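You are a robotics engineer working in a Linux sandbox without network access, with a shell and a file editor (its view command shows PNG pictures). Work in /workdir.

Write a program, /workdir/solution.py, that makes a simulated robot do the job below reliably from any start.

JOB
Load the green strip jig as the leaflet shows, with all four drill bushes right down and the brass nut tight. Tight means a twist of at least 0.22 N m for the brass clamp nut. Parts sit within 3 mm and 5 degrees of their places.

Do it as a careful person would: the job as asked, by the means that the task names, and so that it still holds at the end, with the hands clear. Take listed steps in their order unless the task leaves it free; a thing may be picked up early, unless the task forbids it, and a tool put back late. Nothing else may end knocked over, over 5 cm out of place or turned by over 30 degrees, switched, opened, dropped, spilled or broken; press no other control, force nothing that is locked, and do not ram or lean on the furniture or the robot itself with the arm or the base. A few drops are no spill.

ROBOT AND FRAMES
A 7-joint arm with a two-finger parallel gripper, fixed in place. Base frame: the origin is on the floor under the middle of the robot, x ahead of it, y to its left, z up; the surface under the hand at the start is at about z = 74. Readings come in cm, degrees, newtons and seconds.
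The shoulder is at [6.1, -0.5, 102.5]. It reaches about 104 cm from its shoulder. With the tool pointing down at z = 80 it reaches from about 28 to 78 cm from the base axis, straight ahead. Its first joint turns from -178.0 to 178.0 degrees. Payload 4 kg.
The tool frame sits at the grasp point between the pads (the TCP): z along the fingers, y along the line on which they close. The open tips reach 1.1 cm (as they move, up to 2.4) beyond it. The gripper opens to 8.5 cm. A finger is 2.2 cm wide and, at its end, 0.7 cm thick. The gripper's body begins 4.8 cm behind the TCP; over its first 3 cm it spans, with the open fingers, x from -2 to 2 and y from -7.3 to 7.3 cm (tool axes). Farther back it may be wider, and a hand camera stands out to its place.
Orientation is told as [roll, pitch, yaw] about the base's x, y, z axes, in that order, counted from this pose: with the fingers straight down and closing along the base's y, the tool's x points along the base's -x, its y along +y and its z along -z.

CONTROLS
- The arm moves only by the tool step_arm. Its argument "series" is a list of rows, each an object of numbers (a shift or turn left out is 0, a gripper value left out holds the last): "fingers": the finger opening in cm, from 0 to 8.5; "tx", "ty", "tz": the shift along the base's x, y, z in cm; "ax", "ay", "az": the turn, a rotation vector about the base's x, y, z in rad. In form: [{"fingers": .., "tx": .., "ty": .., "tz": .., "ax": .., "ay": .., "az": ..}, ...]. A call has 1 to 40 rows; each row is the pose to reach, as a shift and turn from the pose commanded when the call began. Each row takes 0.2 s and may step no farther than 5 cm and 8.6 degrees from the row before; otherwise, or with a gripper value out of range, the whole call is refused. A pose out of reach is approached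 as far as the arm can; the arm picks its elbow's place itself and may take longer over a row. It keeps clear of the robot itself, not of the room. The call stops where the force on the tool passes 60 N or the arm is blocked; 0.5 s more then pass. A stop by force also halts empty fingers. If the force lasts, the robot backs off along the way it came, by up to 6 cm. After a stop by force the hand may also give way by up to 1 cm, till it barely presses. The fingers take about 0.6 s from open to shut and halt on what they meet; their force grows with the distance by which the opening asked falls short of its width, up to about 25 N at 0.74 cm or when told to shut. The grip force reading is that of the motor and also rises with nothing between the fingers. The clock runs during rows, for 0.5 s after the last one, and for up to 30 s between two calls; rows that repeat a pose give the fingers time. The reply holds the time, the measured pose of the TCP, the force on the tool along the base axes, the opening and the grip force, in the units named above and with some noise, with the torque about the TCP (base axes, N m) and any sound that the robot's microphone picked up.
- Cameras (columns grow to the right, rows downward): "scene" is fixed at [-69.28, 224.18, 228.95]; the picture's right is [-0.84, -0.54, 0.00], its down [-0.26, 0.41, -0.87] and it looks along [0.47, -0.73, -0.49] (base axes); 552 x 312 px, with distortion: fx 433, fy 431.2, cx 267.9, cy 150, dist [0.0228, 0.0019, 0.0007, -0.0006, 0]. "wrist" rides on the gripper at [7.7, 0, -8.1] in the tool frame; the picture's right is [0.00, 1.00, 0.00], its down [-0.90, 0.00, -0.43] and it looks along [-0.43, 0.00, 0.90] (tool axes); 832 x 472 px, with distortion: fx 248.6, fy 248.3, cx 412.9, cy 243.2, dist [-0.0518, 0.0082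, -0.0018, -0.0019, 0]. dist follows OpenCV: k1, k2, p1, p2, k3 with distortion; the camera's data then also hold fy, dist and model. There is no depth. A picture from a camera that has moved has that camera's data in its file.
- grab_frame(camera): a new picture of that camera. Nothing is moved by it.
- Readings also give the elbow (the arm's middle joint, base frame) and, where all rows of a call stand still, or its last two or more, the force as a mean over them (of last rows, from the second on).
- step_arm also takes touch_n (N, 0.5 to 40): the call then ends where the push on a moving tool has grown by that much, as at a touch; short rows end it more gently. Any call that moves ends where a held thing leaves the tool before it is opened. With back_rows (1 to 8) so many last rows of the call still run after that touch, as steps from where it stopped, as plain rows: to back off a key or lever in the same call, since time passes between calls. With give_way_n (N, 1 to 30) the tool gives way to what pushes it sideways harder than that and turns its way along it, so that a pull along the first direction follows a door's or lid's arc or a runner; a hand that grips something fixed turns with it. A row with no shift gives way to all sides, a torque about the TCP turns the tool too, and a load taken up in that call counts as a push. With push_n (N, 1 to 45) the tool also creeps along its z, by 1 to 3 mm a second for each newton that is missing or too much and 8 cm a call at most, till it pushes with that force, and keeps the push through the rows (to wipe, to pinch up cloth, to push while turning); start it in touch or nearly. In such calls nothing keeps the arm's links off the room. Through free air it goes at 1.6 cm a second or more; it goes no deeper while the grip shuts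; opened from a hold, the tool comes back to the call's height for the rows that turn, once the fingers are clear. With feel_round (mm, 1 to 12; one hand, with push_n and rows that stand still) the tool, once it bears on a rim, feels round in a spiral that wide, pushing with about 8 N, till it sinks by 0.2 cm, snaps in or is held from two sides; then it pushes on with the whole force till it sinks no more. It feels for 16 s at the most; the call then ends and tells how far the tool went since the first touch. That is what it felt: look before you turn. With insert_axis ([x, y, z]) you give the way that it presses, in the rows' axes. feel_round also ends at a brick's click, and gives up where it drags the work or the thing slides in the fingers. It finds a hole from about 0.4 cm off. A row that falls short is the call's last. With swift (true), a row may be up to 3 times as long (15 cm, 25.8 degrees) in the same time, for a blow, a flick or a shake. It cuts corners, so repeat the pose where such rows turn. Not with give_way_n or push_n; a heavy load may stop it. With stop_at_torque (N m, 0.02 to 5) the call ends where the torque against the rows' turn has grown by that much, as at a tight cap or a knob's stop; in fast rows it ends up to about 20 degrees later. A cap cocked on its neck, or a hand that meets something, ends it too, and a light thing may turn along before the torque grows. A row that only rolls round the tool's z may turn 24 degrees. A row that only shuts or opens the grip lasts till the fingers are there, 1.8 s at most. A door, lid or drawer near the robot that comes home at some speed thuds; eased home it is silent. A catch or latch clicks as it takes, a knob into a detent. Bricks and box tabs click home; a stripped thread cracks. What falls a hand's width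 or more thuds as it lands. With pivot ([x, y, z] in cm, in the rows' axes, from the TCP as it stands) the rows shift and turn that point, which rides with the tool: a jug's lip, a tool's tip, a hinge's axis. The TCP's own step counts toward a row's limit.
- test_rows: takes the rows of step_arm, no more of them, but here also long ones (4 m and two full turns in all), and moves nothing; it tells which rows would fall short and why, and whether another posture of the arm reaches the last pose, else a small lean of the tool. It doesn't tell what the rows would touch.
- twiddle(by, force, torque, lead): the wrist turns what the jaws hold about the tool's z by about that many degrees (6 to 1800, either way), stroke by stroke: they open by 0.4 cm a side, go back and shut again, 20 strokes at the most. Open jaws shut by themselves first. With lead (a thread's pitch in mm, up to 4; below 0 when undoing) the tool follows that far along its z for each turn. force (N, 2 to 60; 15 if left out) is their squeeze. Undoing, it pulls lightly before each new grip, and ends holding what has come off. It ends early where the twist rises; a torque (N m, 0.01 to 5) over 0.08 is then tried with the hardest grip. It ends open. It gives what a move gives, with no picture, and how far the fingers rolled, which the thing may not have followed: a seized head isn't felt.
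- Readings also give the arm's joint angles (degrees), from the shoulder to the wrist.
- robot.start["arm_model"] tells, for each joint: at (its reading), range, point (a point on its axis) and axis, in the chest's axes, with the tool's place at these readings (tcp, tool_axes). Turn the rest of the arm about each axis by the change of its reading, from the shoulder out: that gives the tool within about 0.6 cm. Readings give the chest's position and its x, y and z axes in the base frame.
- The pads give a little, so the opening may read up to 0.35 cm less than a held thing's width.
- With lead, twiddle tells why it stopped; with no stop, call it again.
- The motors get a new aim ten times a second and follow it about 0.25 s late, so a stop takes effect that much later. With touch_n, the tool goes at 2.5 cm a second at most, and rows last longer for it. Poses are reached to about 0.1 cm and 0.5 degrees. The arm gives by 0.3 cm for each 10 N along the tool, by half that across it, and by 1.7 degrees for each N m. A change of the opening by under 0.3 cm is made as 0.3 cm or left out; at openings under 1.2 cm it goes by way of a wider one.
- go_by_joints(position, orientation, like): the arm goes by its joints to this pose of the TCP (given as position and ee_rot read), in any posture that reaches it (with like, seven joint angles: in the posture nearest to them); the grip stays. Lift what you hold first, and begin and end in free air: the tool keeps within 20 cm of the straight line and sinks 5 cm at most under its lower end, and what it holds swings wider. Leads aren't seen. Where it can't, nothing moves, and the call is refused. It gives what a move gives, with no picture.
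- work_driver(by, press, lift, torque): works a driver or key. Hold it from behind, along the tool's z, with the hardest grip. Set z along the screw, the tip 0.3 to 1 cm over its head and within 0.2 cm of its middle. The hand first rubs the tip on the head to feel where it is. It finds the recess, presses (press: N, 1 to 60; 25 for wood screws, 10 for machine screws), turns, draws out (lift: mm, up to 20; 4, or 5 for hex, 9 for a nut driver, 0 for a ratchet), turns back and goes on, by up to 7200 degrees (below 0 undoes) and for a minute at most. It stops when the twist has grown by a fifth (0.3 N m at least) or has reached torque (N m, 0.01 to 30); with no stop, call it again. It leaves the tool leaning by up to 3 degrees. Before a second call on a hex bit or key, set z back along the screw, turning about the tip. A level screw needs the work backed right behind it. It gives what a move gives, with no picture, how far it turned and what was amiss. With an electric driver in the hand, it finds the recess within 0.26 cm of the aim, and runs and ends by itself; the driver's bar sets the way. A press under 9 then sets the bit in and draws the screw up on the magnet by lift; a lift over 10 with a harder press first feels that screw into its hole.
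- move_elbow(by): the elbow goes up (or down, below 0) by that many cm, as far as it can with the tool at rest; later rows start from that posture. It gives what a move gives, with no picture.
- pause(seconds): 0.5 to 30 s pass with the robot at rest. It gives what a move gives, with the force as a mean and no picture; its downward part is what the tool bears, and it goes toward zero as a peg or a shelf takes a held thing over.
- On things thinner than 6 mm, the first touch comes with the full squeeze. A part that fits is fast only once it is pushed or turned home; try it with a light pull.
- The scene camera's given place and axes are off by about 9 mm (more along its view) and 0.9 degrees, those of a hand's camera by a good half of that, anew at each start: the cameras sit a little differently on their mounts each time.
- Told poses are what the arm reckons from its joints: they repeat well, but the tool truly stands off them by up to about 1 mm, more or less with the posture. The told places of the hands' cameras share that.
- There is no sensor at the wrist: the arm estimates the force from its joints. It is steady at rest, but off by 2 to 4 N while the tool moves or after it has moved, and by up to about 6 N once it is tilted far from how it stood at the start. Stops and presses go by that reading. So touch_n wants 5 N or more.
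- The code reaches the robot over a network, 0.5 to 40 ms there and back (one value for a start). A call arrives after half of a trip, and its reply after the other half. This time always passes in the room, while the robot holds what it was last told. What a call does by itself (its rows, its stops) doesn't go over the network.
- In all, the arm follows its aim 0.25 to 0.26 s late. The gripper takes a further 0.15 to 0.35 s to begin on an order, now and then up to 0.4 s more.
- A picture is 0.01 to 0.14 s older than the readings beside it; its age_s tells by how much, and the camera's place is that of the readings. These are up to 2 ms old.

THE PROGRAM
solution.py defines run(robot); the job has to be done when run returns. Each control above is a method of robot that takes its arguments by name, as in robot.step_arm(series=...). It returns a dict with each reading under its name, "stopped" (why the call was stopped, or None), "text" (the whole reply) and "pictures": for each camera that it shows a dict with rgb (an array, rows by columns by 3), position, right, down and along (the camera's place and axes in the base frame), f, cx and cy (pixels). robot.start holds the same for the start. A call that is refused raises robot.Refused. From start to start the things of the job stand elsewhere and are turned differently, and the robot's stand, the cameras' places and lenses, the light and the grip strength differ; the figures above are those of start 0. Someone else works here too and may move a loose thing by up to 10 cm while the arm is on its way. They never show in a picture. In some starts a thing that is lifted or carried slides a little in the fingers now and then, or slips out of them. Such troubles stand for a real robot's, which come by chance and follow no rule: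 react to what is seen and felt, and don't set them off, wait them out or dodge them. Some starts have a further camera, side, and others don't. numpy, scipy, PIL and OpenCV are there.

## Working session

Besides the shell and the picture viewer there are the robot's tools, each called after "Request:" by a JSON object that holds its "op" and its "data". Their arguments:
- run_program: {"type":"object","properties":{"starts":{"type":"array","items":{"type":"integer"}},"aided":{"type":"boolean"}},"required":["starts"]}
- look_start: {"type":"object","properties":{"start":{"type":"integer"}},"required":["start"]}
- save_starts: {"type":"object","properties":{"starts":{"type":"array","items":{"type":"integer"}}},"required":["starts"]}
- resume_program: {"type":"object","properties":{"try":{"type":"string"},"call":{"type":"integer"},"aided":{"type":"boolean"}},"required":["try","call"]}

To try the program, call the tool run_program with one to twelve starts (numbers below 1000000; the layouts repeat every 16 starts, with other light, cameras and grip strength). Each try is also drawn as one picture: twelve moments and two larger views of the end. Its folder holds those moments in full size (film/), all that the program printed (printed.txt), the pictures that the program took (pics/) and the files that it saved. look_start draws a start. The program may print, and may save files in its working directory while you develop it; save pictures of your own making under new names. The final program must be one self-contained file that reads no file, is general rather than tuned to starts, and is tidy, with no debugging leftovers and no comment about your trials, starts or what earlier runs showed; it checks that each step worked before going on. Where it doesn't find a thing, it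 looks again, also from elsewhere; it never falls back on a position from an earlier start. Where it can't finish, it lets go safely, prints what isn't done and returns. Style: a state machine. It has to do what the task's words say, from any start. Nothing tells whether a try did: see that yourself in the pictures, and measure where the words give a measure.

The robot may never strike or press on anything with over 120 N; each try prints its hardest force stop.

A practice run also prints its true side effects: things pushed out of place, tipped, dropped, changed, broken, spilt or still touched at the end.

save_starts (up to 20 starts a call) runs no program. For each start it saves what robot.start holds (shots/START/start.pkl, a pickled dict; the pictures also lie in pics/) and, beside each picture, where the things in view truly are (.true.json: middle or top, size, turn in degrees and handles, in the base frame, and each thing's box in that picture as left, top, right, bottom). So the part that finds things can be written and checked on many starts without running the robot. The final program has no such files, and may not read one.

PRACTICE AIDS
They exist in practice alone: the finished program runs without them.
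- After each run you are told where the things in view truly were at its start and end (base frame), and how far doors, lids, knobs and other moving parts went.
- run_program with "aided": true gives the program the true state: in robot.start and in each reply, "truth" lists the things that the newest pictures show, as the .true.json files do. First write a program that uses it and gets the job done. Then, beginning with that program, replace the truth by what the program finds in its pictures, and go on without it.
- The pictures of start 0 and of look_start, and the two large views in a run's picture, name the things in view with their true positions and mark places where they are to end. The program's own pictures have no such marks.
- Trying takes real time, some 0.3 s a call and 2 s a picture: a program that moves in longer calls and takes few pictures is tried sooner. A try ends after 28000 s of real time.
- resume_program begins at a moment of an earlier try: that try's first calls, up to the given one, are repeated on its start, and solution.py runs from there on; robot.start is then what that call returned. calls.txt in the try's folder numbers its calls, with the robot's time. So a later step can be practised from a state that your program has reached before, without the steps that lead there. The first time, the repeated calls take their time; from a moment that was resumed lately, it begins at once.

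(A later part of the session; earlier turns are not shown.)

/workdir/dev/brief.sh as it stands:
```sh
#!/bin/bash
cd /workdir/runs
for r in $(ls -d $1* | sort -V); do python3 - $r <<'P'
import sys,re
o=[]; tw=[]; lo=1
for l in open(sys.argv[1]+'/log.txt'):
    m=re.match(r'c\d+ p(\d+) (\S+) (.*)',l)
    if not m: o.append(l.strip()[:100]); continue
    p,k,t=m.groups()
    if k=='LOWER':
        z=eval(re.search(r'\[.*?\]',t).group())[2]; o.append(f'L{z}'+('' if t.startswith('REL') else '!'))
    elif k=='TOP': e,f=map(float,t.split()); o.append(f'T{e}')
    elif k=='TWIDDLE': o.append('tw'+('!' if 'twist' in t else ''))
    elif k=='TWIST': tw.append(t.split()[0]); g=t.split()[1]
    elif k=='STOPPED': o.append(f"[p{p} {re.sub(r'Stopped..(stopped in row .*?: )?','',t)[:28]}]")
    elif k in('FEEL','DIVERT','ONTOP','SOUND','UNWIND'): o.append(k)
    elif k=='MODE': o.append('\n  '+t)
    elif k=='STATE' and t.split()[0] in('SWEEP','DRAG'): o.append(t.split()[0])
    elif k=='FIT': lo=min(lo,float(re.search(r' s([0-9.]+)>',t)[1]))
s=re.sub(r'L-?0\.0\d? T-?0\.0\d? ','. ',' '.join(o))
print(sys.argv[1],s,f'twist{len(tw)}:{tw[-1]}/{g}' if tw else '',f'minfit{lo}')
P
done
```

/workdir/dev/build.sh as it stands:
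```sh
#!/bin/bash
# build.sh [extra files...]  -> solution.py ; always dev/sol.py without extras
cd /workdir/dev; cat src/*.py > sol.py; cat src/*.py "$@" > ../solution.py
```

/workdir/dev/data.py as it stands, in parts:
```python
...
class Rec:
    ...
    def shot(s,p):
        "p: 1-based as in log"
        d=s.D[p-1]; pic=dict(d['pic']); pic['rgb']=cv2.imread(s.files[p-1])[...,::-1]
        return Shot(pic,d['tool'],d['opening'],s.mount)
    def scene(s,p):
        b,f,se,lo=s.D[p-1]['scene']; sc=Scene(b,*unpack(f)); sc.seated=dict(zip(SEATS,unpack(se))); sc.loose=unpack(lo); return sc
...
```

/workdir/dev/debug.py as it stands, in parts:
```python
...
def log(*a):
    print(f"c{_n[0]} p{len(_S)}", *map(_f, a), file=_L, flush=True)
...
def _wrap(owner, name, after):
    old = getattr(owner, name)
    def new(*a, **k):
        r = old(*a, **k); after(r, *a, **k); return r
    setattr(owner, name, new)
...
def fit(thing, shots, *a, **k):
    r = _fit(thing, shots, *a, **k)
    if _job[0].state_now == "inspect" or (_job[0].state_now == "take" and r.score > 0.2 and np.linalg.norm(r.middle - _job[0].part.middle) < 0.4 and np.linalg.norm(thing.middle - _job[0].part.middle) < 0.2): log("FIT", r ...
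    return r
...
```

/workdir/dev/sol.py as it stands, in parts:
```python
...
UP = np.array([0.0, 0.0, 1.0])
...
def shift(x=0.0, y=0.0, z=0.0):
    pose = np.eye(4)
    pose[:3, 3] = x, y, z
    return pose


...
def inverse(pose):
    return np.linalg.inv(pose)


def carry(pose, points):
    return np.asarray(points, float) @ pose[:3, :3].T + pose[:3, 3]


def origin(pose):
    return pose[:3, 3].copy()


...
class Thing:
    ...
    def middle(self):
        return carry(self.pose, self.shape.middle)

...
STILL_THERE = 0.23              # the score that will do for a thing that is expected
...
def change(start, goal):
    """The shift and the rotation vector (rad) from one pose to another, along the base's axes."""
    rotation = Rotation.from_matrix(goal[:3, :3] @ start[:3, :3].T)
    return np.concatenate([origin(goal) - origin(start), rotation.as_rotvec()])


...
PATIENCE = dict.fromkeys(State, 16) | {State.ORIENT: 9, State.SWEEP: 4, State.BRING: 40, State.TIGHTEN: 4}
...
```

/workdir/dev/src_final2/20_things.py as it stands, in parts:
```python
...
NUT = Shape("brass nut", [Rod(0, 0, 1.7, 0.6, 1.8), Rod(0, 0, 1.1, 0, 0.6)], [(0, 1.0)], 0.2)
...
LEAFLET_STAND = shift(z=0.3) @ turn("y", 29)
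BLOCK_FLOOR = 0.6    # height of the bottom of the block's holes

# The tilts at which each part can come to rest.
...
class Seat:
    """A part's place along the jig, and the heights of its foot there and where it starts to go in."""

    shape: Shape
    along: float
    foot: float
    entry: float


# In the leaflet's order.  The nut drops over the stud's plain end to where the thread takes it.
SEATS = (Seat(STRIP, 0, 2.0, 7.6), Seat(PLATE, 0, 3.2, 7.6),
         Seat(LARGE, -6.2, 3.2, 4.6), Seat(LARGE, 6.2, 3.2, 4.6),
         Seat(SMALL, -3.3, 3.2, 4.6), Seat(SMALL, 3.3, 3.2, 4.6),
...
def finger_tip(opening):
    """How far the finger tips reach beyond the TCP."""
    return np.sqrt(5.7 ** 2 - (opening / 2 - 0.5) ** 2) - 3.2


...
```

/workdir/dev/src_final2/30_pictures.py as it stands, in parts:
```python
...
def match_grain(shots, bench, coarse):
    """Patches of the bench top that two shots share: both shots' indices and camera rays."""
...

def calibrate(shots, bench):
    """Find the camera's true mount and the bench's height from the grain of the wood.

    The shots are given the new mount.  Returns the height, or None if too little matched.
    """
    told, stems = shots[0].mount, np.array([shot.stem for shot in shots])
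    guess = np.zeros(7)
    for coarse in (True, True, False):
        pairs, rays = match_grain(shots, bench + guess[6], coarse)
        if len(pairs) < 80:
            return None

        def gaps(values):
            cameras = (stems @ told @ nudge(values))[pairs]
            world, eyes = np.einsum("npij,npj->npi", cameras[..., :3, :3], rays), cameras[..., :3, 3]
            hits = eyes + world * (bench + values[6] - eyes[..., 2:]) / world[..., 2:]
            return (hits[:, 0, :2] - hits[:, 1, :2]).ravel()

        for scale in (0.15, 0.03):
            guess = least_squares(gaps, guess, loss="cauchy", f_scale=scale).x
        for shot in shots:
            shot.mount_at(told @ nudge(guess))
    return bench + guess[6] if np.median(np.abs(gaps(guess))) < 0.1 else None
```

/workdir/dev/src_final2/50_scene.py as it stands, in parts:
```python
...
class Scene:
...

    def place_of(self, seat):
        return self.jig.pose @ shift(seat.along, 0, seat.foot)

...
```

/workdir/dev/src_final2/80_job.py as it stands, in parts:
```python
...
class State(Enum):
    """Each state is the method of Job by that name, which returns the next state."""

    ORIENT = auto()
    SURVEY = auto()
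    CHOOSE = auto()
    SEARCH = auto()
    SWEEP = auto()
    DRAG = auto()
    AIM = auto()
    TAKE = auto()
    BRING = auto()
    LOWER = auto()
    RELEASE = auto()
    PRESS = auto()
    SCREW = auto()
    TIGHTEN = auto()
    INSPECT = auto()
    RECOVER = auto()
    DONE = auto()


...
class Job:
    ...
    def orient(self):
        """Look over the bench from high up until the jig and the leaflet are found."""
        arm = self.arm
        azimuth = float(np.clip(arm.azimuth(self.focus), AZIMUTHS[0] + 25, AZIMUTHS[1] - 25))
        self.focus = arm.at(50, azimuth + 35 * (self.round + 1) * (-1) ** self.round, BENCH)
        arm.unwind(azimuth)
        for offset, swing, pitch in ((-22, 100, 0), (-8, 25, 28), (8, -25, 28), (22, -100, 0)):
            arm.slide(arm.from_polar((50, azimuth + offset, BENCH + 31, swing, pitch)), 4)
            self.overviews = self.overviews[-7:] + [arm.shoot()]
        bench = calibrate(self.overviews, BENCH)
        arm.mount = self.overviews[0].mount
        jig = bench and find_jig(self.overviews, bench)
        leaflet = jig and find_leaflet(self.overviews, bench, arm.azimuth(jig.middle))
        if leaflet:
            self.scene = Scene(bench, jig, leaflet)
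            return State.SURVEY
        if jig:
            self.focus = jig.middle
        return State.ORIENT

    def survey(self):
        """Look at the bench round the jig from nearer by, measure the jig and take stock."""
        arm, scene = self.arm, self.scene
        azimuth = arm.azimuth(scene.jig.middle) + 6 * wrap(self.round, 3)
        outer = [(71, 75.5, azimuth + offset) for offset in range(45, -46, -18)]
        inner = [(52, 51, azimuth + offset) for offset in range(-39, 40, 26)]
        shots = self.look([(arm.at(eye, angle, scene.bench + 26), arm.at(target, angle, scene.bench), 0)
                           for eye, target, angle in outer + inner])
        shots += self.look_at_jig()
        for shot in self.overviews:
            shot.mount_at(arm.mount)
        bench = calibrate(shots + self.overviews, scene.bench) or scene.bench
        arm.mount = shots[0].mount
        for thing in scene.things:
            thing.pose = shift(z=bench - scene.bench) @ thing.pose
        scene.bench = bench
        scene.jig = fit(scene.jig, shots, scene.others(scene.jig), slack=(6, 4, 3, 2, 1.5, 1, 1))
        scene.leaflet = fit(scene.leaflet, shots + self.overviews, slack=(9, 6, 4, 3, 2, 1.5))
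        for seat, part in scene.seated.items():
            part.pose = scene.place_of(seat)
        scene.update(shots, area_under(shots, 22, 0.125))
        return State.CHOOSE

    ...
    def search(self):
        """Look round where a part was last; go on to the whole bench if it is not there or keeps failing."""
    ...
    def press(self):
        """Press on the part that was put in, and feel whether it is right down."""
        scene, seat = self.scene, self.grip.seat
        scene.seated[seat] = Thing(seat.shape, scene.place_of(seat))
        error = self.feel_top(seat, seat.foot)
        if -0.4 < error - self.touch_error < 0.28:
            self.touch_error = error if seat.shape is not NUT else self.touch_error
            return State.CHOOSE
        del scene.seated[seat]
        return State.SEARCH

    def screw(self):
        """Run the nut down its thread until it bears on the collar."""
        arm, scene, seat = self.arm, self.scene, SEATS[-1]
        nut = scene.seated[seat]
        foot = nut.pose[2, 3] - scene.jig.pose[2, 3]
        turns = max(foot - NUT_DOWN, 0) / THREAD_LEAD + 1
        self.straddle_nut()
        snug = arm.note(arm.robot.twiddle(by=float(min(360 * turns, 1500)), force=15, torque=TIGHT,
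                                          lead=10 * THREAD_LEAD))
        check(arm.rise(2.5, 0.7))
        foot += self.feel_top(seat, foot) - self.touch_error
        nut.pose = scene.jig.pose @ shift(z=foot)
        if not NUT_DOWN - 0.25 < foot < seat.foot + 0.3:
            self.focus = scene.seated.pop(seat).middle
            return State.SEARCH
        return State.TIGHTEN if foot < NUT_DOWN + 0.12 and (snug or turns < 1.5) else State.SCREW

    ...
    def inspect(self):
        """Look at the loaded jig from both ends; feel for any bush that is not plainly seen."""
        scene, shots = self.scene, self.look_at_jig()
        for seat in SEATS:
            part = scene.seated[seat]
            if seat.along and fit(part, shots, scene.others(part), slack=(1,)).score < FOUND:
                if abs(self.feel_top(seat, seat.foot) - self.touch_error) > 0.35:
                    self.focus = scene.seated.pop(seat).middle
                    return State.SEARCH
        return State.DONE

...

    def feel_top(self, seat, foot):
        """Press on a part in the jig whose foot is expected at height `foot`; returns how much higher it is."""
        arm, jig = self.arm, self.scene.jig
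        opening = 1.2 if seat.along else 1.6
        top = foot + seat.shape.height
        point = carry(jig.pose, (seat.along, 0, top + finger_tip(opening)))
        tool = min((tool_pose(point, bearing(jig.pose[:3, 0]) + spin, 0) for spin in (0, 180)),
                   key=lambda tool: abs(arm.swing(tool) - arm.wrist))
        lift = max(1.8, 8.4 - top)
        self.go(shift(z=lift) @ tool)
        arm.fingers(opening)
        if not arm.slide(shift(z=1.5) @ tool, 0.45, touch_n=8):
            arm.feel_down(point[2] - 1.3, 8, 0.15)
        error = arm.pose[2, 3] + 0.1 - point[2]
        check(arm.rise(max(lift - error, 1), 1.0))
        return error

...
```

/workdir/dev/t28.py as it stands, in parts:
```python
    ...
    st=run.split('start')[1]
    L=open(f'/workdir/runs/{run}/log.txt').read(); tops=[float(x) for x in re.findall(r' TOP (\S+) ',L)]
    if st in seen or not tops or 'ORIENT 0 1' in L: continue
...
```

View /workdir/dev/v.png

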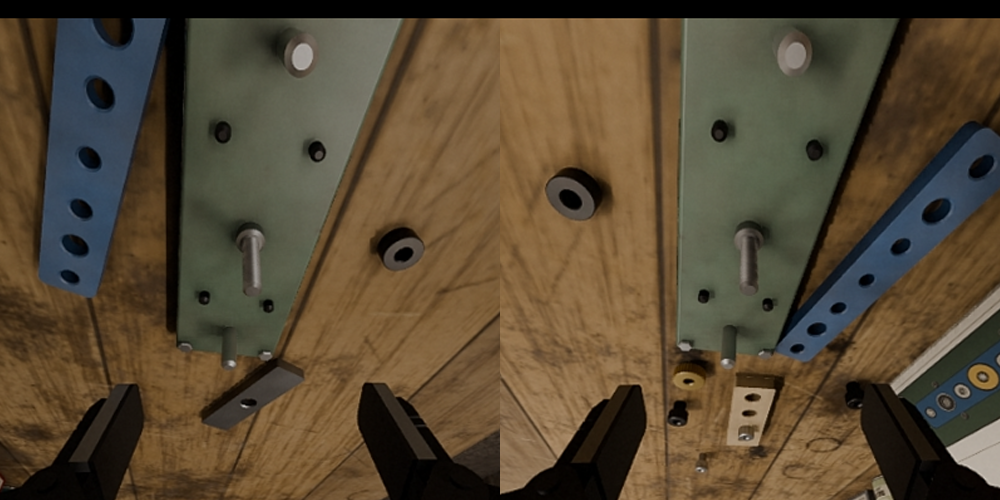

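```bash
cd /workdir/dev; python3 - <<'E'
def rep(f,a,b):
    s=open(f).read(); assert s.count(a)==1,(f,a,s.count(a)); open(f,'w').write(s.replace(a,b))
J='src/80_job.py'
rep(J,"    ORIENT = auto()\n","    ORIENT = auto()\n    GAUGE = auto()\n")
rep(J,"""            self.scene = Scene(bench, jig, leaflet)
            return State.SURVEY
        if jig:
            self.focus = jig.middle
        return State.ORIENT
""","""            self.scene = Scene(bench, jig, leaflet)
            return State.GAUGE
        if jig:
            self.focus = jig.middle
        return State.ORIENT

    def gauge(self):
        \"\"\"Feel the jig's bare top on either side of the stud until two touches agree on its height.\"\"\"
        error = self.feel_top(3.6 * (-1) ** self.round, JIG_TOP)
        if error < -1:
            return State.ORIENT
        self.scene.lift(error)
        return State.SURVEY if self.round and abs(error) < 0.15 else State.GAUGE
""")
rep(J,"""        bench = calibrate(shots + self.overviews, scene.bench) or scene.bench
        arm.mount = shots[0].mount
        for thing in scene.things:
            thing.pose = shift(z=bench - scene.bench) @ thing.pose
        scene.bench = bench
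""","""        calibrate(shots + self.overviews, scene.bench, felt=True)
        arm.mount = shots[0].mount
""")
rep(J,"error = self.feel_top(seat, seat.foot)\n","error = self.feel_top(seat.along, seat.top)\n")
rep(J,"foot += self.feel_top(seat, foot) - self.touch_error","foot += self.feel_top(0, foot + NUT.height) - self.touch_error")
rep(J,"abs(self.feel_top(seat, seat.foot) - self.touch_error)","abs(self.feel_top(seat.along, seat.top) - self.touch_error)")
rep(J,'''    def feel_top(self, seat, foot):
        """Press on a part in the jig whose foot is expected at height `foot`; returns how much higher it is."""
        arm, jig = self.arm, self.scene.jig
        opening = 1.2 if seat.along else 1.6
        top = foot + seat.shape.height
        point = carry(jig.pose, (seat.along, 0, top + finger_tip(opening)))
''','''    def feel_top(self, along, top):
        """Press on a place along the jig where a surface is expected at height `top`; returns how much higher it is."""
        arm, jig = self.arm, self.scene.jig
        opening = 1.2 if along else 1.6
        point = carry(jig.pose, (along, 0, top + finger_tip(opening)))
''')
T='src/20_things.py'
rep(T,"""    foot: float
    entry: float
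""","""    foot: float
    entry: float

    @property
    def top(self):
        return self.foot + self.shape.height
""")
rep(T,"BLOCK_FLOOR = 0.6    # height of the bottom of the block's holes\n","JIG_TOP = 2.0        # height of the jig's bare face\nBLOCK_FLOOR = 0.6    # height of the bottom of the block's holes\n")
S='src/50_scene.py'
rep(S,"""    def place_of(self, seat):
""","""    def lift(self, height):
        \"\"\"Take the bench and all on it to be so much higher.\"\"\"
        self.bench += height
        for thing in self.things:
            thing.pose = shift(z=height) @ thing.pose

    def place_of(self, seat):
""")
P='src/30_pictures.py'
rep(P,'''def calibrate(shots, bench):
    """Find the camera's true mount and the bench's height from the grain of the wood.
''','''def calibrate(shots, bench, felt=False):
    """Find the camera's true mount from the grain of the wood, and the bench's height unless that was felt.
''')
rep(P,'''    told, stems = shots[0].mount, np.array([shot.stem for shot in shots])
    guess = np.zeros(7)
    for coarse in (True, True, False):
        pairs, rays = match_grain(shots, bench + guess[6], coarse)
''','''    def height(values):
        return bench if felt else bench + values[6]

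    told, stems = shots[0].mount, np.array([shot.stem for shot in shots])
    guess = np.zeros(6 if felt else 7)
    for coarse in (True, True, False):
        pairs, rays = match_grain(shots, height(guess), coarse)
''')
rep(P,"(bench + values[6] - eyes[..., 2:])","(height(values) - eyes[..., 2:])")
rep(P,"    return bench + guess[6] if np.median","    return height(guess) if np.median")
E
diff -r src_final2 src | grep -c '^[<>]'; awk 'length>120{print FILENAME": "FNR}' src/*.py
cat > t29.py <<'E'
from data import *
import re
# from the coarse first look to the felt height: does the calibration get there?
for run in sys.argv[1:]:
    R=Rec(run); L=open(f'/workdir/runs/{run}/log.txt').read(); top=float(re.search(r' TOP (\S+) ',L)[1])
    b=R.scene(17); R.mount=R.D[4]['mount']; S=[R.shot(p) for p in range(1,17)]
    r=calibrate(S,b.bench+top,felt=True); d=change(R.D[16]['mount'],S[0].mount)
    print(run,r,top,np.round(d[:3],2),np.round(np.degrees(d[3:]),2))
E
python3 t29.py 033_start71210 025_start11 027_start13 026_start9
```

```text
57
033_start71210 74.19808117984553 0.34 [ 0.02  0.2  -0.28] [0.21 0.02 0.02]
025_start11 74.14262014330875 0.18 [ 0.02  0.12 -0.13] [ 0.12 -0.02 -0.  ]
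027_start13 73.99109332267825 -0.08 [-0.   -0.06  0.06] [-0.04 -0.    0.  ]
026_start9 74.06125507691368 0.09 [-0.01  0.05 -0.06] [ 0.03  0.01 -0.01]
```

```bash
cd /workdir; dev/build.sh debug.py; python3 -c "import ast;ast.parse(open('solution.py').read())"
```

```text
(no output)
```

Request:
{"op": "run_program", "data": {"starts": [71210,11,13,9], "aided": true}}

```text
start 71210: the program ran to its end; ended at 810 s after 311 calls; force stops 0; side effects: none; picture: runs/034_start71210/film.png
truly, at the start (base frame, cm): steel wear strip middle [57.0, 32.0, 74.6], turned 63.0 degrees; blue bush plate middle [70.6, 7.3, 74.7], turned 72.0 degrees; large drill bush middle [76.5, -8.2, 75.3], turned 106.0 degrees; large drill bush middle [56.9, -15.9, 75.3], turned -111.0 degrees; small drill bush middle [65.5, -17.4, 75.9], turned -86.0 degrees; small drill bush middle [60.8, -31.7, 75.3], turned -168.0 degrees; clamp collar middle [50.0, 10.0, 74.7], turned -163.0 degrees; brass clamp nut middle [57.9, -8.1, 74.9], turned -92.0 degrees
truly, at the end (base frame, cm): steel wear strip middle [61.0, 10.0, 76.6], turned 90.0 degrees; blue bush plate middle [61.0, 10.0, 77.9], turned 90.0 degrees; large drill bush middle [61.0, 16.1, 78.5], turned -165.0 degrees; large drill bush middle [61.0, 3.7, 78.5], turned -7.0 degrees; small drill bush middle [61.0, 6.7, 78.5], turned 15.0 degrees; small drill bush middle [61.0, 13.2, 78.5], turned -48.0 degrees; clamp collar middle [61.0, 10.0, 79.3], turned -89.0 degrees; brass clamp nut middle [61.0, 10.0, 80.9], turned -37.0 degrees; drill bush block middle [65.4, -15.4, 74.9], turned -86.0 degrees; leaflet middle [91.9, 10.5, 87.3], turned -96.0 degrees
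The jig is loaded and the nut bears a twist of 0.42 N m.
418s cpu50 302MB 311c 42p

start 11: the program ran to its end; ended at 727 s after 273 calls; force stops 0; side effects: none; picture: runs/034_start11/film.png
truly, at the start (base frame, cm): steel wear strip middle [56.4, 52.6, 74.6], turned -70.0 degrees; blue bush plate middle [49.6, 27.8, 74.7], turned 100.0 degrees; large drill bush middle [58.9, 3.4, 75.3], turned -143.0 degrees; large drill bush middle [70.0, -5.9, 75.3], turned 99.0 degrees; small drill bush middle [76.3, -3.9, 74.9], turned -67.0 degrees; small drill bush middle [60.7, -2.4, 75.3], turned 135.0 degrees; clamp collar middle [47.6, 12.1, 74.7], turned -85.0 degrees; brass clamp nut middle [43.5, -8.0, 74.9], turned -40.0 degrees
truly, at the end (base frame, cm): steel wear strip middle [66.0, 20.0, 76.6], turned -90.0 degrees; blue bush plate middle [66.0, 19.9, 77.9], turned 90.0 degrees; large drill bush middle [66.0, 13.7, 78.5], turned -113.0 degrees; large drill bush middle [66.0, 26.2, 78.5], turned -171.0 degrees; small drill bush middle [66.0, 23.2, 78.5], turned -14.0 degrees; small drill bush middle [66.0, 16.6, 78.5], turned 180.0 degrees; clamp collar middle [66.1, 20.0, 79.3], turned -70.0 degrees; brass clamp nut middle [66.0, 20.0, 80.9], turned -2.0 degrees; leaflet middle [85.7, 32.8, 87.3], turned -75.0 degrees; drill bush block middle [79.7, -1.0, 74.9], turned -64.0 degrees
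The jig is loaded and the nut bears a twist of 0.36 N m.
338s cpu48 315MB 273c 42p

start 13: the program ran to its end; ended at 752 s after 283 calls; force stops 0; side effects: none; picture: runs/034_start13/film.png
truly, at the start (base frame, cm): steel wear strip middle [39.1, 37.7, 74.6], turned 101.0 degrees; blue bush plate middle [62.4, 64.9, 74.7], turned -153.0 degrees; large drill bush middle [71.9, 20.0, 75.3], turned -16.0 degrees; large drill bush middle [65.2, 9.3, 75.3], turned -51.0 degrees; small drill bush middle [56.7, 7.6, 75.9], turned -93.0 degrees; small drill bush middle [74.8, -1.6, 75.3], turned -177.0 degrees; clamp collar middle [39.0, 23.9, 74.7], turned -99.0 degrees; brass clamp nut middle [58.8, -6.6, 74.9], turned -21.0 degrees
truly, at the end (base frame, cm): steel wear strip middle [61.0, 35.0, 76.6], turned 90.0 degrees; blue bush plate middle [61.0, 35.0, 77.9], turned -90.0 degrees; large drill bush middle [61.0, 28.7, 78.5], turned -1.0 degrees; large drill bush middle [61.0, 41.2, 78.5], turned 10.0 degrees; small drill bush middle [61.1, 31.7, 78.5], turned -45.0 degrees; small drill bush middle [61.0, 38.3, 78.5], turned -57.0 degrees; clamp collar middle [61.0, 35.0, 79.3], turned -70.0 degrees; brass clamp nut middle [61.0, 35.0, 80.9], turned 51.0 degrees; leaflet middle [86.1, 22.7, 87.3], turned -89.0 degrees; drill bush block middle [56.8, 9.6, 74.9], turned -93.0 degrees
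The jig is loaded and the nut bears a twist of 0.41 N m.
351s cpu46 321MB 283c 42p

start 9: the program ran to its end; ended at 759 s after 288 calls; force stops 0; side effects: none; picture: runs/034_start9/film.png
truly, at the start (base frame, cm): steel wear strip middle [46.2, 1.4, 74.6], turned 67.0 degrees; blue bush plate middle [62.6, 41.7, 74.7], turned -75.0 degrees; large drill bush middle [69.4, -8.3, 75.3], turned -52.0 degrees; large drill bush middle [53.2, -13.8, 75.3], turned -129.0 degrees; small drill bush middle [62.7, -11.7, 75.3], turned 130.0 degrees; small drill bush middle [58.5, -16.9, 75.3], turned 93.0 degrees; clamp collar middle [69.2, 7.6, 74.7], turned 18.0 degrees; brass clamp nut middle [49.9, -25.4, 74.9], turned 155.0 degrees
truly, at the end (base frame, cm): steel wear strip middle [61.0, 5.0, 76.6], turned 90.0 degrees; blue bush plate middle [61.0, 5.0, 77.9], turned -90.0 degrees; large drill bush middle [61.0, 11.2, 78.5], turned 38.0 degrees; large drill bush middle [61.0, -1.2, 78.5], turned -113.0 degrees; small drill bush middle [61.0, 1.6, 78.5], turned 145.0 degrees; small drill bush middle [61.0, 8.3, 78.5], turned 120.0 degrees; clamp collar middle [61.0, 4.9, 79.3], turned 78.0 degrees; brass clamp nut middle [61.0, 5.0, 80.9], turned -107.0 degrees; leaflet middle [87.8, 5.7, 87.3], turned -74.0 degrees; drill bush block middle [66.0, -22.0, 74.9], turned -90.0 degrees
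TAKE broke off: the width is wrong
The jig is loaded and the nut bears a twist of 0.45 N m.
354s cpu56 301MB 288c 45p RECOVER0x1 SEARCH0x1
```

```bash
cd /workdir; dev/brief.sh 034; for f in runs/034*/log.txt; do grep -m1 -E 'UPDATE' $f | awk '{printf "bench %s ", $4}'; grep -E ' TOP ' $f | awk '{printf "%s ", $4}'; echo; done
```

```text
034_start9 T0.45 T0.0 [p17 the width is wrong')] L0.17 T-0.02 . . L0.16 T0.04 . . . . tw T-0.37 tw T-0.44 tw! T-0.08 twist1:0.45/42.40 minfit0.41
034_start11 T0.79 T-0.02 L0.14 T-0.03 . . . L0.13 T0.03 L0.28 T0.04 . L0.14 T0.04 tw T-0.36 tw T-0.42 tw! T-0.1 twist1:0.36/28.70 minfit0.42
034_start13 T-0.48 T0.02 . L0.11 T-0.0 L0.12 T0.05 L0.1 T0.03 L0.17 T0.05 . . . tw T-0.36 tw T-0.41 tw! T-0.1 twist4:0.41/37.80 minfit0.39
034_start71210 T0.96 T-0.05 FEEL . FEEL L-0.17 T-0.01 . FEEL . FEEL . FEEL L0.12 T0.01 FEEL . FEEL . tw T-0.34 tw T-0.45 tw! T-0.1 T0.0 twist5:0.42/38.90 minfit0.31
bench 74.16 0.79 -0.02 -0.03 -0.02 0.02 0.05 0.03 0.04 -0.01 0.04 -0.36 -0.42 -0.10 
bench 74.00 -0.48 0.02 -0.01 -0.00 0.05 0.03 0.05 0.04 -0.00 0.03 -0.36 -0.41 -0.10 
bench 74.22 0.96 -0.05 -0.01 -0.01 0.04 0.03 0.02 0.01 -0.01 0.04 -0.34 -0.45 -0.10 0.00 
bench 74.09 0.45 0.00 -0.02 -0.02 0.05 0.04 0.02 0.02 -0.02 0.03 -0.37 -0.44 -0.08 
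```

```bash
cd /workdir; grep -E ' (LOWER|GRIP|HELD1) ' runs/034_start71210/log.txt | grep -v STATE | cut -c1-170; grep -E 'feel_round' runs/034_start71210/moves.txt | grep -oE 'the tool went[^;]*'; grep -E ' FIT ' runs/034_start71210/log.txt | tail -4; grep -m1 UPDATE runs/034_start71210/log.txt | cut -c1-100; echo; sed -n 6,24p runs/034_start9/log.txt | cut -c1-200;  grep -E '^(5[0-9]) ' runs/034_start9/moves.txt | sed -E 's/; joint angles.*chest axes: \[\[[^;]*\]\]//' | cut -c1-260
```

```text
c48 p16 GRIP <steel strip [57.27, 31.92, 74.82] y63.2 t0.0 s0.56> [60.39, 31.9, 76.72, 31.27, 0.0] 5.80 0.27 True 0.00
c59 p19 HELD1 0.57 [-0.01, -0.0, 0.01][-0.0, 0.1, 0.0]
c66 p19 LOWER RELEASE [-0.1, 0.1, -0.02][0.2, -0.4, -0.1] [0.40 -1.00 -4.70]
c73 p19 GRIP <blue plate [70.79, 7.15, 74.92] y71.9 t0.0 s0.51> [65.18, 6.29, 76.72, 65.6, 0.0] 5.80 0.27 True 0.00
c84 p22 HELD1 0.60 [-0.01, 0.0, 0.04][-0.0, 0.6, -0.0]
c90 p22 LOWER RELEASE [-0.12, 0.23, -0.17][-1.0, -0.1, -1.0] [0.30 -1.00 -2.00]
c97 p22 GRIP <large bush [57.03, -16.04, 75.52] y0.0 t0.0 s0.57> [53.5, -17.46, 78.23, 2.46, 0.0] 4.19 0.29 True 0.00
c108 p25 HELD1 0.45 [-0.0, 0.0, -0.04][-0.0, 0.0, 0.0]
c112 p25 LOWER RELEASE [-0.05, 0.1, 0.08][0.1, 0.4, 0.1] [-0.20 1.50 -0.10]
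c119 p25 GRIP <large bush [76.66, -8.46, 75.52] y-0.0 t0.0 s0.60> [71.04, -6.85, 78.36, 6.82, 8.0] 4.19 1.25 True 8.00
c130 p28 HELD1 0.46 [0.01, -0.0, -0.06][-0.0, -0.0, -0.0]
c136 p28 LOWER RELEASE [-0.13, 0.08, 0.01][0.0, -0.5, 0.2] [-0.30 -1.90 0.00]
c143 p28 GRIP <small bush [65.67, -17.66, 76.12] y-86.5 t0.0 s0.54> [62.23, -16.5, 78.85, 5.03, 0.0] 3.76 0.28 True 0.00
c154 p31 HELD1 0.34 [-0.0, -0.0, -0.07][0.0, -0.0, -0.0]
c160 p31 LOWER RELEASE [-0.14, 0.17, 0.07][-0.5, -0.7, 0.3] [-1.30 -2.40 -1.10]
c167 p31 GRIP <small bush [60.92, -31.93, 75.52] y0.0 t0.0 s0.49> [63.53, -30.18, 78.25, 0.23, 0.0] 3.76 0.25 True 0.00
c178 p34 HELD1 0.44 [-0.0, -0.0, -0.13][0.0, 0.0, 0.0]
c184 p34 LOWER RELEASE [-0.11, 0.16, 0.12][-0.0, -0.3, 0.2] [-0.80 0.60 1.00]
c191 p34 GRIP <collar [50.26, 9.93, 74.92] y0.1 t0.0 s0.47> [45.36, 12.63, 76.9, 2.46, 0.0] 4.60 0.27 True 0.00
c202 p37 HELD1 0.51 [0.0, 0.0, 0.02][0.0, 0.0, -0.0]
c208 p37 LOWER RELEASE [-0.04, 0.11, -0.0][0.1, -0.2, -0.2] [-1.40 -1.10 0.40]
c215 p37 GRIP <brass nut [58.06, -8.23, 75.12] y0.1 t0.0 s0.50> [52.71, -9.0, 77.09, 24.08, 0.0] 5.19 0.27 True 0.00
c226 p40 HELD1 0.55 [0.0, 0.0, -0.02][-0.0, 0.0, -0.0]
c232 p40 LOWER RELEASE [-0.11, 0.17, 0.03][-0.2, -0.1, 0.3] [-0.50 0.00 0.40]
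the tool went since the first touch: [-0.13, 0.01, -0.82]
the tool went since the first touch: [-0.02, 0.1, -0.11]
the tool went since the first touch: [-0.13, 0.0, -1.17]
the tool went since the first touch: [-0.12, 0.08, -1.18]
the tool went since the first touch: [-0.09, 0.03, -1.16]
the tool went since the first touch: [-0.1, 0.03, -2.83]
the tool went since the first touch: [-0.09, 0.05, -0.54]
c305 p42 FIT <large bush [61.15, 3.66, 78.72] y89.7 t0.0 s0.33> [-0.02, 0.01, 0.0]
c305 p42 FIT <large bush [61.22, 16.03, 78.72] y89.7 t0.0 s0.32> [-0.01, -0.02, 0.0]
c305 p42 FIT <small bush [61.15, 6.48, 78.72] y89.7 t0.0 s0.31> [-0.03, -0.08, 0.0]
c310 p42 FIT <small bush [61.19, 13.1, 78.72] y89.7 t0.0 s0.31> [-0.03, -0.06, 0.0]
c48 p16 UPDATE 74.22 <jig [61.2, 9.86, 78.02] y89.7 t0.0 s0.42> [<bush block [65.56, -15.64, 75.17] 

c21 p4 STATE SURVEY 0 0
c48 p16 UPDATE 74.09 <jig [61.1, 4.88, 77.89] y89.7 t0.0 s0.42> [<bush block [66.08, -22.16, 75.04] y-90.2 t0.0 s0.54> <blue plate [62.73, 41.64, 74.79] y104.6 t0.0 s0.53> <steel strip [46.33, 1.35, 7
c48 p16 STATE CHOOSE 0 0
c48 p16 GRIP <steel strip [46.33, 1.35, 74.69] y66.6 t0.0 s0.48> [40.36, 1.94, 76.59, 64.67, 0.0] 5.80 0.28 True 0.00
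c48 p16 STATE AIM 0 0
c51 p17 AIM True <steel strip [46.27, 1.41, 74.69] y66.3 t0.0 s0.48> 0.64 [-0.06, 0.05, 0.0]
c51 p17 STATE TAKE 0 0
c55 p17 STOPPED Stopped('the width is wrong')
c55 p17 STATE RECOVER 0 0
c57 p17 STATE SEARCH 0 0
c62 p19 UPDATE 74.09 <jig [61.1, 4.88, 77.89] y89.7 t0.0 s0.42> [<bush block [66.08, -22.16, 75.04] y-90.2 t0.0 s0.54> <blue plate [62.73, 41.64, 74.79] y104.6 t0.0 s0.53> <collar [69.35, 7.47, 74.79]
c62 p19 STATE CHOOSE 0 1
c62 p19 GRIP <steel strip [42.02, -6.49, 74.69] y68.3 t0.0 s0.52> [36.6, -10.2, 76.59, 78.54, 0.0] 5.80 0.28 True 0.00
c62 p19 STATE AIM 0 1
c65 p20 AIM True <steel strip [42.09, -6.53, 74.69] y68.1 t0.0 s0.52> 0.66 [0.07, -0.04, 0.0]
c65 p20 STATE TAKE 0 1
c70 p21 FIT <steel strip [42.2, -6.48, 74.69] y-111.8 t0.0 s0.51> [0.11, 0.05, 0.0]
c71 p21 HELD0 4.02 42.90
c71 p21 STATE BRING 0 0
50 step_arm 9 {} time: 127.6; position: [46.31, 1.28, 80.84]; ee_rot: [-0.2, 0.0, -113.2]; wrist_force: [0.5, 1.7, 0.2]; ft_torque: [-0.3, 0.0, 0.0]; grip_width: 5.85; grip_force: 0.0
52 step_arm 4 {} time: 129.0; position: [46.33, 1.44, 80.25]; ee_rot: [-0.2, 0.1, -113.7]; wrist_force: [-0.6, 0.7, 0.8]; ft_torque: [-0.21, -0.13, 0.11]; grip_width: 5.85; grip_force: 0.0
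53 step_arm 16 {'touch_n': 6.0} time: 132.7; position: [46.3, 1.4, 76.56]; ee_rot: [-0.2, 0.1, -113.7]; wrist_force: [-1.6, -0.3, 0.8]; ft_torque: [-0.09, -0.27, -0.03]; grip_width: 5.85; grip_force: 0.1
54 step_arm 4 {} time: 134.1; position: [46.3, 1.41, 76.58]; ee_rot: [0.3, -0.1, -113.6]; wrist_force: [-1.6, 0.1, 0.4]; ft_torque: [-0.18, -0.28, 0.03]; grip_width: 5.85; grip_force: 0.1
55 step_arm 3 {} time: 136.2; position: [46.3, 1.41, 76.59]; ee_rot: [0.4, -0.1, -113.6]; wrist_force: [-1.8, 0.2, 0.7]; mean force: [-1.75, 0.22, 0.51]; ft_torque: [-0.19, -0.31, 0.04]; grip_width: 0.0; grip_force: 29.8
56 step_arm 3 {} time: 137.5; position: [46.3, 1.41, 76.58]; ee_rot: [0.4, -0.1, -113.6]; wrist_force: [-1.8, 0.3, 0.6]; mean force: [-1.75, 0.21, 0.5]; ft_torque: [-0.2, -0.32, 0.03]; grip_width: 1.01; grip_force: 0.0
57 step_arm 10 {} time: 140.0; position: [46.31, 1.35, 79.62]; ee_rot: [0.4, 0.0, -113.6]; wrist_force: [-1.7, 0.4, -1.5]; ft_torque: [-0.09, -0.31, 0.02]; grip_width: 1.01; grip_force: 0.1
58 step_arm 3 {} time: 142.1; position: [46.31, 1.35, 79.61]; ee_rot: [0.4, -0.1, -113.6]; wrist_force: [-1.5, 0.3, -1.5]; mean force: [-1.47, 0.44, -1.41]; ft_torque: [-0.08, -0.29, 0.02]; grip_width: 8.5; grip_force: 0.2
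59 step_arm 14 {} time: 145.5; position: [41.81, -5.31, 88.23]; ee_rot: [0.1, -1.2, 171.4]; wrist_force: [-0.2, 2.1, -1.1]; ft_torque: [-0.35, 0.0, -0.01]; grip_width: 8.5; grip_force: 0.0
```

```bash
cd /workdir; cat > dev/bias.py <<'E'

def _biased(r, j):
    a = np.radians(int(abs(j.scene.jig.middle[1]) * 10) % 4 * 90 + 45)
    j.scene.jig.pose = shift(0.38 * np.cos(a), 0.38 * np.sin(a)) @ j.scene.jig.pose
    for seat, part in j.scene.seated.items(): part.pose = j.scene.place_of(seat)
    log("BIAS", float(np.degrees(a)))
_wrap(Job, "survey", _biased)
PATIENCE[State.LOWER] = 5
E
dev/build.sh debug.py bias.py
```

```text
(no output)
```

Request:
{"op": "run_program", "data": {"starts": [0,3,6], "aided": true}}

```text
start 0: the program ran to its end; ended at 842 s after 317 calls; force stops 0; side effects: none; picture: runs/035_start0/film.png
truly, at the start (base frame, cm): steel wear strip middle [54.3, 31.0, 74.6], turned 28.0 degrees; blue bush plate middle [74.4, 45.5, 74.7], turned 19.0 degrees; large drill bush middle [56.0, -1.7, 75.3], turned -137.0 degrees; large drill bush middle [71.0, -15.2, 75.9], turned -90.0 degrees; small drill bush middle [65.3, -20.2, 75.3], turned -15.0 degrees; small drill bush middle [62.7, -28.0, 75.3], turned 170.0 degrees; clamp collar middle [80.5, -20.4, 74.7], turned 169.0 degrees; brass clamp nut middle [48.2, -20.1, 74.9], turned 122.0 degrees
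truly, at the end (base frame, cm): blue bush plate middle [66.0, 10.0, 77.9], turned -90.0 degrees; large drill bush middle [66.0, 16.2, 78.5], turned -46.0 degrees; large drill bush middle [66.0, 3.8, 78.5], turned -60.0 degrees; small drill bush middle [65.9, 6.7, 78.5], turned 90.0 degrees; small drill bush middle [66.0, 13.3, 78.5], turned -85.0 degrees; clamp collar middle [66.1, 10.0, 79.3], turned -85.0 degrees; brass clamp nut middle [66.0, 10.0, 80.9], turned -164.0 degrees; leaflet middle [90.6, 11.8, 87.3], turned -99.0 degrees; drill bush block middle [71.0, -17.0, 74.9], turned -90.0 degrees
The jig is loaded and the nut bears a twist of 0.34 N m.
406s cpu43 304MB 317c 42p

start 3: the program ran to its end; ended at 869 s after 337 calls; force stops 0; side effects: none; picture: runs/035_start3/film.png
truly, at the start (base frame, cm): steel wear strip middle [48.6, 39.8, 74.6], turned 116.0 degrees; blue bush plate middle [69.0, 51.5, 74.7], turned 112.0 degrees; large drill bush middle [73.8, 3.5, 75.9], turned -83.0 degrees; large drill bush middle [74.2, -0.1, 75.9], turned -83.0 degrees; small drill bush middle [67.8, -10.5, 75.3], turned 83.0 degrees; clamp collar middle [60.1, -0.1, 74.7], turned -171.0 degrees; brass clamp nut middle [51.7, -9.6, 74.9], turned -29.0 degrees
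truly, at the end (base frame, cm): steel wear strip middle [66.0, 19.9, 76.6], turned 90.0 degrees; blue bush plate middle [66.0, 19.9, 77.9], turned 90.0 degrees; large drill bush middle [66.0, 13.8, 78.5], turned -75.0 degrees; large drill bush middle [66.1, 26.2, 78.5], turned 0.0 degrees; small drill bush middle [66.0, 23.2, 78.5], turned -69.0 degrees; small drill bush middle [66.0, 16.7, 78.5], turned 170.0 degrees; clamp collar middle [66.0, 20.0, 79.3], turned -109.0 degrees; brass clamp nut middle [66.0, 20.0, 80.9], turned 42.0 degrees; leaflet middle [93.2, 33.4, 87.3], turned -78.0 degrees; drill bush block middle [74.4, -1.9, 74.9], turned -83.0 degrees
The jig is loaded and the nut bears a twist of 0.39 N m.
436s cpu48 305MB 337c 47p DRAG1x1 SEARCH1x1

start 6: the program ran to its end; ended at 824 s after 316 calls; force stops 0; side effects: none; picture: runs/035_start6/film.png
truly, at the start (base frame, cm): steel wear strip middle [67.2, 49.2, 74.6], turned 43.0 degrees; blue bush plate middle [54.6, 34.7, 74.7], turned -157.0 degrees; large drill bush middle [56.4, 1.8, 75.3], turned -162.0 degrees; large drill bush middle [62.1, -11.0, 75.3], turned -30.0 degrees; small drill bush middle [72.3, -14.5, 75.9], turned -90.0 degrees; small drill bush middle [78.0, -15.1, 75.3], turned 83.0 degrees; clamp collar middle [75.2, -1.4, 74.7], turned 132.0 degrees; brass clamp nut middle [56.0, -13.2, 74.9], turned 38.0 degrees
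truly, at the end (base frame, cm): steel wear strip middle [66.0, 15.0, 76.6], turned 90.0 degrees; blue bush plate middle [66.0, 15.0, 77.9], turned -90.0 degrees; large drill bush middle [66.0, 8.8, 78.5], turned -135.0 degrees; large drill bush middle [66.0, 21.2, 78.5], turned 45.0 degrees; small drill bush middle [66.0, 11.6, 78.5], turned 0.0 degrees; small drill bush middle [66.0, 18.3, 78.5], turned 167.0 degrees; clamp collar middle [66.1, 14.9, 79.3], turned 163.0 degrees; brass clamp nut middle [66.0, 15.0, 80.9], turned 80.0 degrees; leaflet middle [91.0, 15.5, 87.3], turned -93.0 degrees; drill bush block middle [72.3, -12.5, 74.9], turned -90.0 degrees
The jig is loaded and the nut bears a twist of 0.37 N m.
403s cpu44 303MB 316c 42p
```

```bash
cd /workdir; dev/brief.sh 035; for f in runs/035*/log.txt; do grep -E ' BIAS| LOWER (REL|BR)' $f | cut -d' ' -f3-8 | cut -d']' -f1 | tr '\n' ' '; echo; done
```

```text
035_start0 T-0.23 T0.0 FEEL . FEEL L-0.14 T0.01 FEEL . FEEL . FEEL L0.12 T0.05 FEEL L0.26 T0.04 FEEL . FEEL . tw T-0.37 tw T-0.41 tw! T-0.07 T0.04 T0.04 T0.07 T0.06 twist1:0.34/25.20 minfit0.09
035_start3 T-0.05 T0.01 FEEL . DRAG FEEL . FEEL . FEEL . FEEL L0.11 T0.02 FEEL . FEEL . FEEL . tw T-0.39 tw T-0.43 tw! T-0.13 T0.02 T-0.01 T0.03 T0.02 twist3:0.39/29.40 minfit0.17
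035_start6 T0.26 T0.0 FEEL . FEEL . FEEL . FEEL L-0.15 T0.06 FEEL . FEEL . FEEL . FEEL . tw T-0.34 tw T-0.4 tw! T-0.05 T0.06 T0.07 T0.08 T0.06 twist1:0.37/26.10 minfit0.05
BIAS 45.00 LOWER RELEASE [-0.25, -0.32, 0.04 LOWER RELEASE [-0.25, -0.25, -0.14 LOWER RELEASE [-0.23, -0.25, 0.04 LOWER RELEASE [-0.38, -0.23, -0.0 LOWER RELEASE [-0.27, -0.13, 0.12 LOWER RELEASE [-0.35, -0.21, 0.26 LOWER RELEASE [-0.23, -0.24, 0.06 LOWER RELEASE [-0.24, -0.28, 0.04 
BIAS 315.00 LOWER RELEASE [-0.25, 0.21, 0.05 LOWER RELEASE [-0.2, 0.3, -0.04 LOWER RELEASE [-0.26, 0.33, 0.05 LOWER RELEASE [-0.31, 0.33, 0.07 LOWER RELEASE [-0.26, 0.38, 0.11 LOWER RELEASE [-0.28, 0.19, -0.04 LOWER RELEASE [-0.27, 0.27, -0.07 LOWER RELEASE [-0.26, 0.33, 0.02 
BIAS 225.00 LOWER RELEASE [0.32, 0.26, -0.03 LOWER RELEASE [0.33, 0.28, -0.03 LOWER RELEASE [0.31, 0.3, -0.03 LOWER RELEASE [0.21, 0.34, -0.15 LOWER RELEASE [0.16, 0.18, -0.04 LOWER RELEASE [0.2, 0.36, -0.01 LOWER RELEASE [0.36, 0.2, -0.07 LOWER RELEASE [0.29, 0.25, 0.03 
```

```bash
cd /workdir/dev; python3 - <<'E'
def rep(f,a,b):
    s=open(f).read(); assert s.count(a)==1,(f,a,s.count(a)); open(f,'w').write(s.replace(a,b))
J='src/80_job.py'
rep(J,"""        if error < -1:
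            return State.ORIENT
        self.scene.lift(error)
""","""        self.scene.lift(error)
""")
rep(J,"""        scene.leaflet = fit(scene.leaflet, shots + self.overviews""","""        if scene.jig.score < STILL_THERE and not scene.seated:
            return State.ORIENT
        scene.leaflet = fit(scene.leaflet, shots + self.overviews""")
E
cat > bias.py <<'E'

def _biased(r, j):
    if r is State.GAUGE and j.round == 0:
        e = (1.8, -2.0, 0)[int(abs(j.scene.jig.middle[1]) / 5 + 0.5) % 3]
        j.scene.lift(e); j.arm.mount = shift(*carry(inverse(j.overviews[-1].stem), origin(j.overviews[-1].stem) + e * UP)) @ j.arm.mount
        if e == 0: j.scene.jig.pose = shift(-14, 22) @ j.scene.jig.pose
        log("BIAS", float(e))
_wrap(Job, "orient", _biased)
_p = Job.choose
Job.choose = lambda j: State.DONE if len(j.scene.seated) >= 3 else _p(j)
E
cd ..; dev/build.sh debug.py bias.py; grep -h -m1 UPDATE runs/*/log.txt | grep -oE '<jig \[[^]]*' | tail -7
```

```text
<jig [66.15, 19.96, 77.96
<jig [60.98, 34.91, 77.8
<jig [61.2, 9.86, 78.02
<jig [61.1, 4.88, 77.89
<jig [65.92, 10.01, 77.79
<jig [66.01, 19.93, 77.84
<jig [66.04, 15.06, 77.8
```

Request:
{"op": "run_program", "data": {"starts": [6,3,0], "aided": true}}

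```text
start 6: the program ran to its end; ended at 310 s after 134 calls; force stops 0; side effects: none; picture: runs/036_start6/film.png
truly, at the start (base frame, cm): steel wear strip middle [67.2, 49.2, 74.6], turned 43.0 degrees; blue bush plate middle [54.6, 34.7, 74.7], turned -157.0 degrees; large drill bush middle [56.4, 1.8, 75.3], turned -162.0 degrees; large drill bush middle [62.1, -11.0, 75.3], turned -30.0 degrees; small drill bush middle [72.3, -14.5, 75.9], turned -90.0 degrees; small drill bush middle [78.0, -15.1, 75.3], turned 83.0 degrees; clamp collar middle [75.2, -1.4, 74.7], turned 132.0 degrees; brass clamp nut middle [56.0, -13.2, 74.9], turned 38.0 degrees
truly, at the end (base frame, cm): steel wear strip middle [66.0, 15.0, 76.6], turned 90.0 degrees; blue bush plate middle [66.0, 15.0, 77.9], turned -90.0 degrees; large drill bush middle [66.0, 8.8, 78.6], turned -87.0 degrees; large drill bush middle [62.1, -11.0, 75.3], turned -30.0 degrees; small drill bush middle [72.3, -14.5, 75.9], turned -90.0 degrees; small drill bush middle [78.0, -15.1, 75.3], turned 83.0 degrees; clamp collar middle [75.2, -1.4, 74.7], turned 132.0 degrees; brass clamp nut middle [56.0, -13.2, 74.9], turned 38.0 degrees; leaflet middle [91.0, 15.5, 87.3], turned -93.0 degrees; drill bush block middle [72.3, -12.5, 74.9], turned -90.0 degrees
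AIM broke off: something has moved
TAKE broke off: stopped in row 8: the arm was blocked; the commanded pose is now the measured one
BRING broke off: the arm fell short
The jig is loaded and the nut bears a twist of 0.00 N m.
151s cpu48 303MB 134c 30p RECOVER0x3 SEARCH0x1

start 3: the program ran to its end; ended at 291 s after 129 calls; force stops 0; side effects: none; picture: runs/036_start3/film.png
truly, at the start (base frame, cm): steel wear strip middle [48.6, 39.8, 74.6], turned 116.0 degrees; blue bush plate middle [69.0, 51.5, 74.7], turned 112.0 degrees; large drill bush middle [73.8, 3.5, 75.9], turned -83.0 degrees; large drill bush middle [74.2, -0.1, 75.9], turned -83.0 degrees; small drill bush middle [67.8, -10.5, 75.3], turned 83.0 degrees; clamp collar middle [60.1, -0.1, 74.7], turned -171.0 degrees; brass clamp nut middle [51.7, -9.6, 74.9], turned -29.0 degrees
truly, at the end (base frame, cm): steel wear strip middle [66.0, 20.0, 76.6], turned 90.0 degrees; blue bush plate middle [66.0, 19.9, 77.9], turned 90.0 degrees; large drill bush middle [66.0, 13.7, 78.6], turned -75.0 degrees; large drill bush middle [74.2, -0.1, 75.9], turned -83.0 degrees; small drill bush middle [83.3, -10.1, 75.3], turned -158.0 degrees; small drill bush middle [67.8, -10.5, 75.3], turned 83.0 degrees; clamp collar middle [60.1, -0.1, 74.7], turned -171.0 degrees; brass clamp nut middle [51.7, -9.6, 74.9], turned -29.0 degrees; drill bush block middle [74.4, -1.9, 74.9], turned -83.0 degrees; leaflet middle [93.2, 33.4, 87.3], turned -78.0 degrees
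The jig is loaded and the nut bears a twist of 0.00 N m.
147s cpu43 305MB 129c 30p DRAG1x1 SEARCH1x1

start 0: the program ran to its end; ended at 228 s after 92 calls; force stops 0; side effects: none; picture: runs/036_start0/film.png
truly, at the start (base frame, cm): steel wear strip middle [54.3, 31.0, 74.6], turned 28.0 degrees; blue bush plate middle [74.4, 45.5, 74.7], turned 19.0 degrees; large drill bush middle [56.0, -1.7, 75.3], turned -137.0 degrees; large drill bush middle [71.0, -15.2, 75.9], turned -90.0 degrees; small drill bush middle [65.3, -20.2, 75.3], turned -15.0 degrees; small drill bush middle [62.7, -28.0, 75.3], turned 170.0 degrees; clamp collar middle [80.5, -20.4, 74.7], turned 169.0 degrees; brass clamp nut middle [48.2, -20.1, 74.9], turned 122.0 degrees
truly, at the end (base frame, cm): steel wear strip middle [54.3, 31.0, 74.6], turned 28.0 degrees; blue bush plate middle [74.4, 45.5, 74.7], turned 19.0 degrees; leaflet middle [90.6, 11.8, 87.3], turned -99.0 degrees
Gave up at GAUGE. Not done: put in 1 x steel strip; put in 1 x blue plate; put in 2 x large bush; put in 2 x small bush; put in 1 x collar; put in 1 x brass nut; tighten the nut.
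54s cpu2 159MB 92c 4p
```

```bash
cd /workdir; dev/brief.sh 036; for f in runs/036*/log.txt; do grep -E ' BIAS|STATE (ORIENT|GAUGE|SURVEY)|UPDATE' $f | cut -c1-70 | cut -d' ' -f3- | tr '\n' ';'; echo; done
```

```text
036_start0 T-1.23 T0.21 T-1.2 T1.2 T-1.18 T1.17 T-1.17 T1.16 T-1.17 T1.18 T-1.19 T1.2 T-1.21 T1.2 T-1.19 T1.17  minfit1
036_start3 T2.12 T0.0 . DRAG . L0.04 T0.05  minfit0.51
036_start6 T-1.3 T-0.29 T0.02 [p17 something has moved')] [p23 the arm was blocked; the com] [p23 the arm fell short')] . . L0.02 T0.06  minfit0.49
STATE ORIENT 0 0;BIAS 0.00;STATE GAUGE 0 0;STATE GAUGE 0 1;STATE GAUGE 0 2;STATE GAUGE 0 3;STATE GAUGE 0 4;STATE GAUGE 0 5;STATE GAUGE 0 6;STATE GAUGE 0 7;STATE GAUGE 0 8;STATE GAUGE 0 9;STATE GAUGE 0 10;STATE GAUGE 0 11;STATE GAUGE 0 12;STATE GAUGE 0 13;STATE GAUGE 0 14;STATE GAUGE 0 15;
STATE ORIENT 0 0;BIAS -2.00;STATE GAUGE 0 0;STATE GAUGE 0 1;STATE SURVEY 0 0;UPDATE 74.02 <jig [66.01, 19.95, 77.82] y89.8 t0.0 s0.52> [<st;UPDATE 74.02 <jig [66.01, 19.95, 77.82] y89.8 t0.0 s0.52> [<bu;
STATE ORIENT 0 0;BIAS 1.80;STATE GAUGE 0 0;STATE GAUGE 0 1;STATE GAUGE 0 2;STATE SURVEY 0 0;UPDATE 74.02 <jig [66.02, 15.05, 77.82] y89.9 t0.0 s0.48> [<st;UPDATE 74.02 <jig [66.02, 15.05, 77.82] y89.9 t0.0 s0.48> [<bl;
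```

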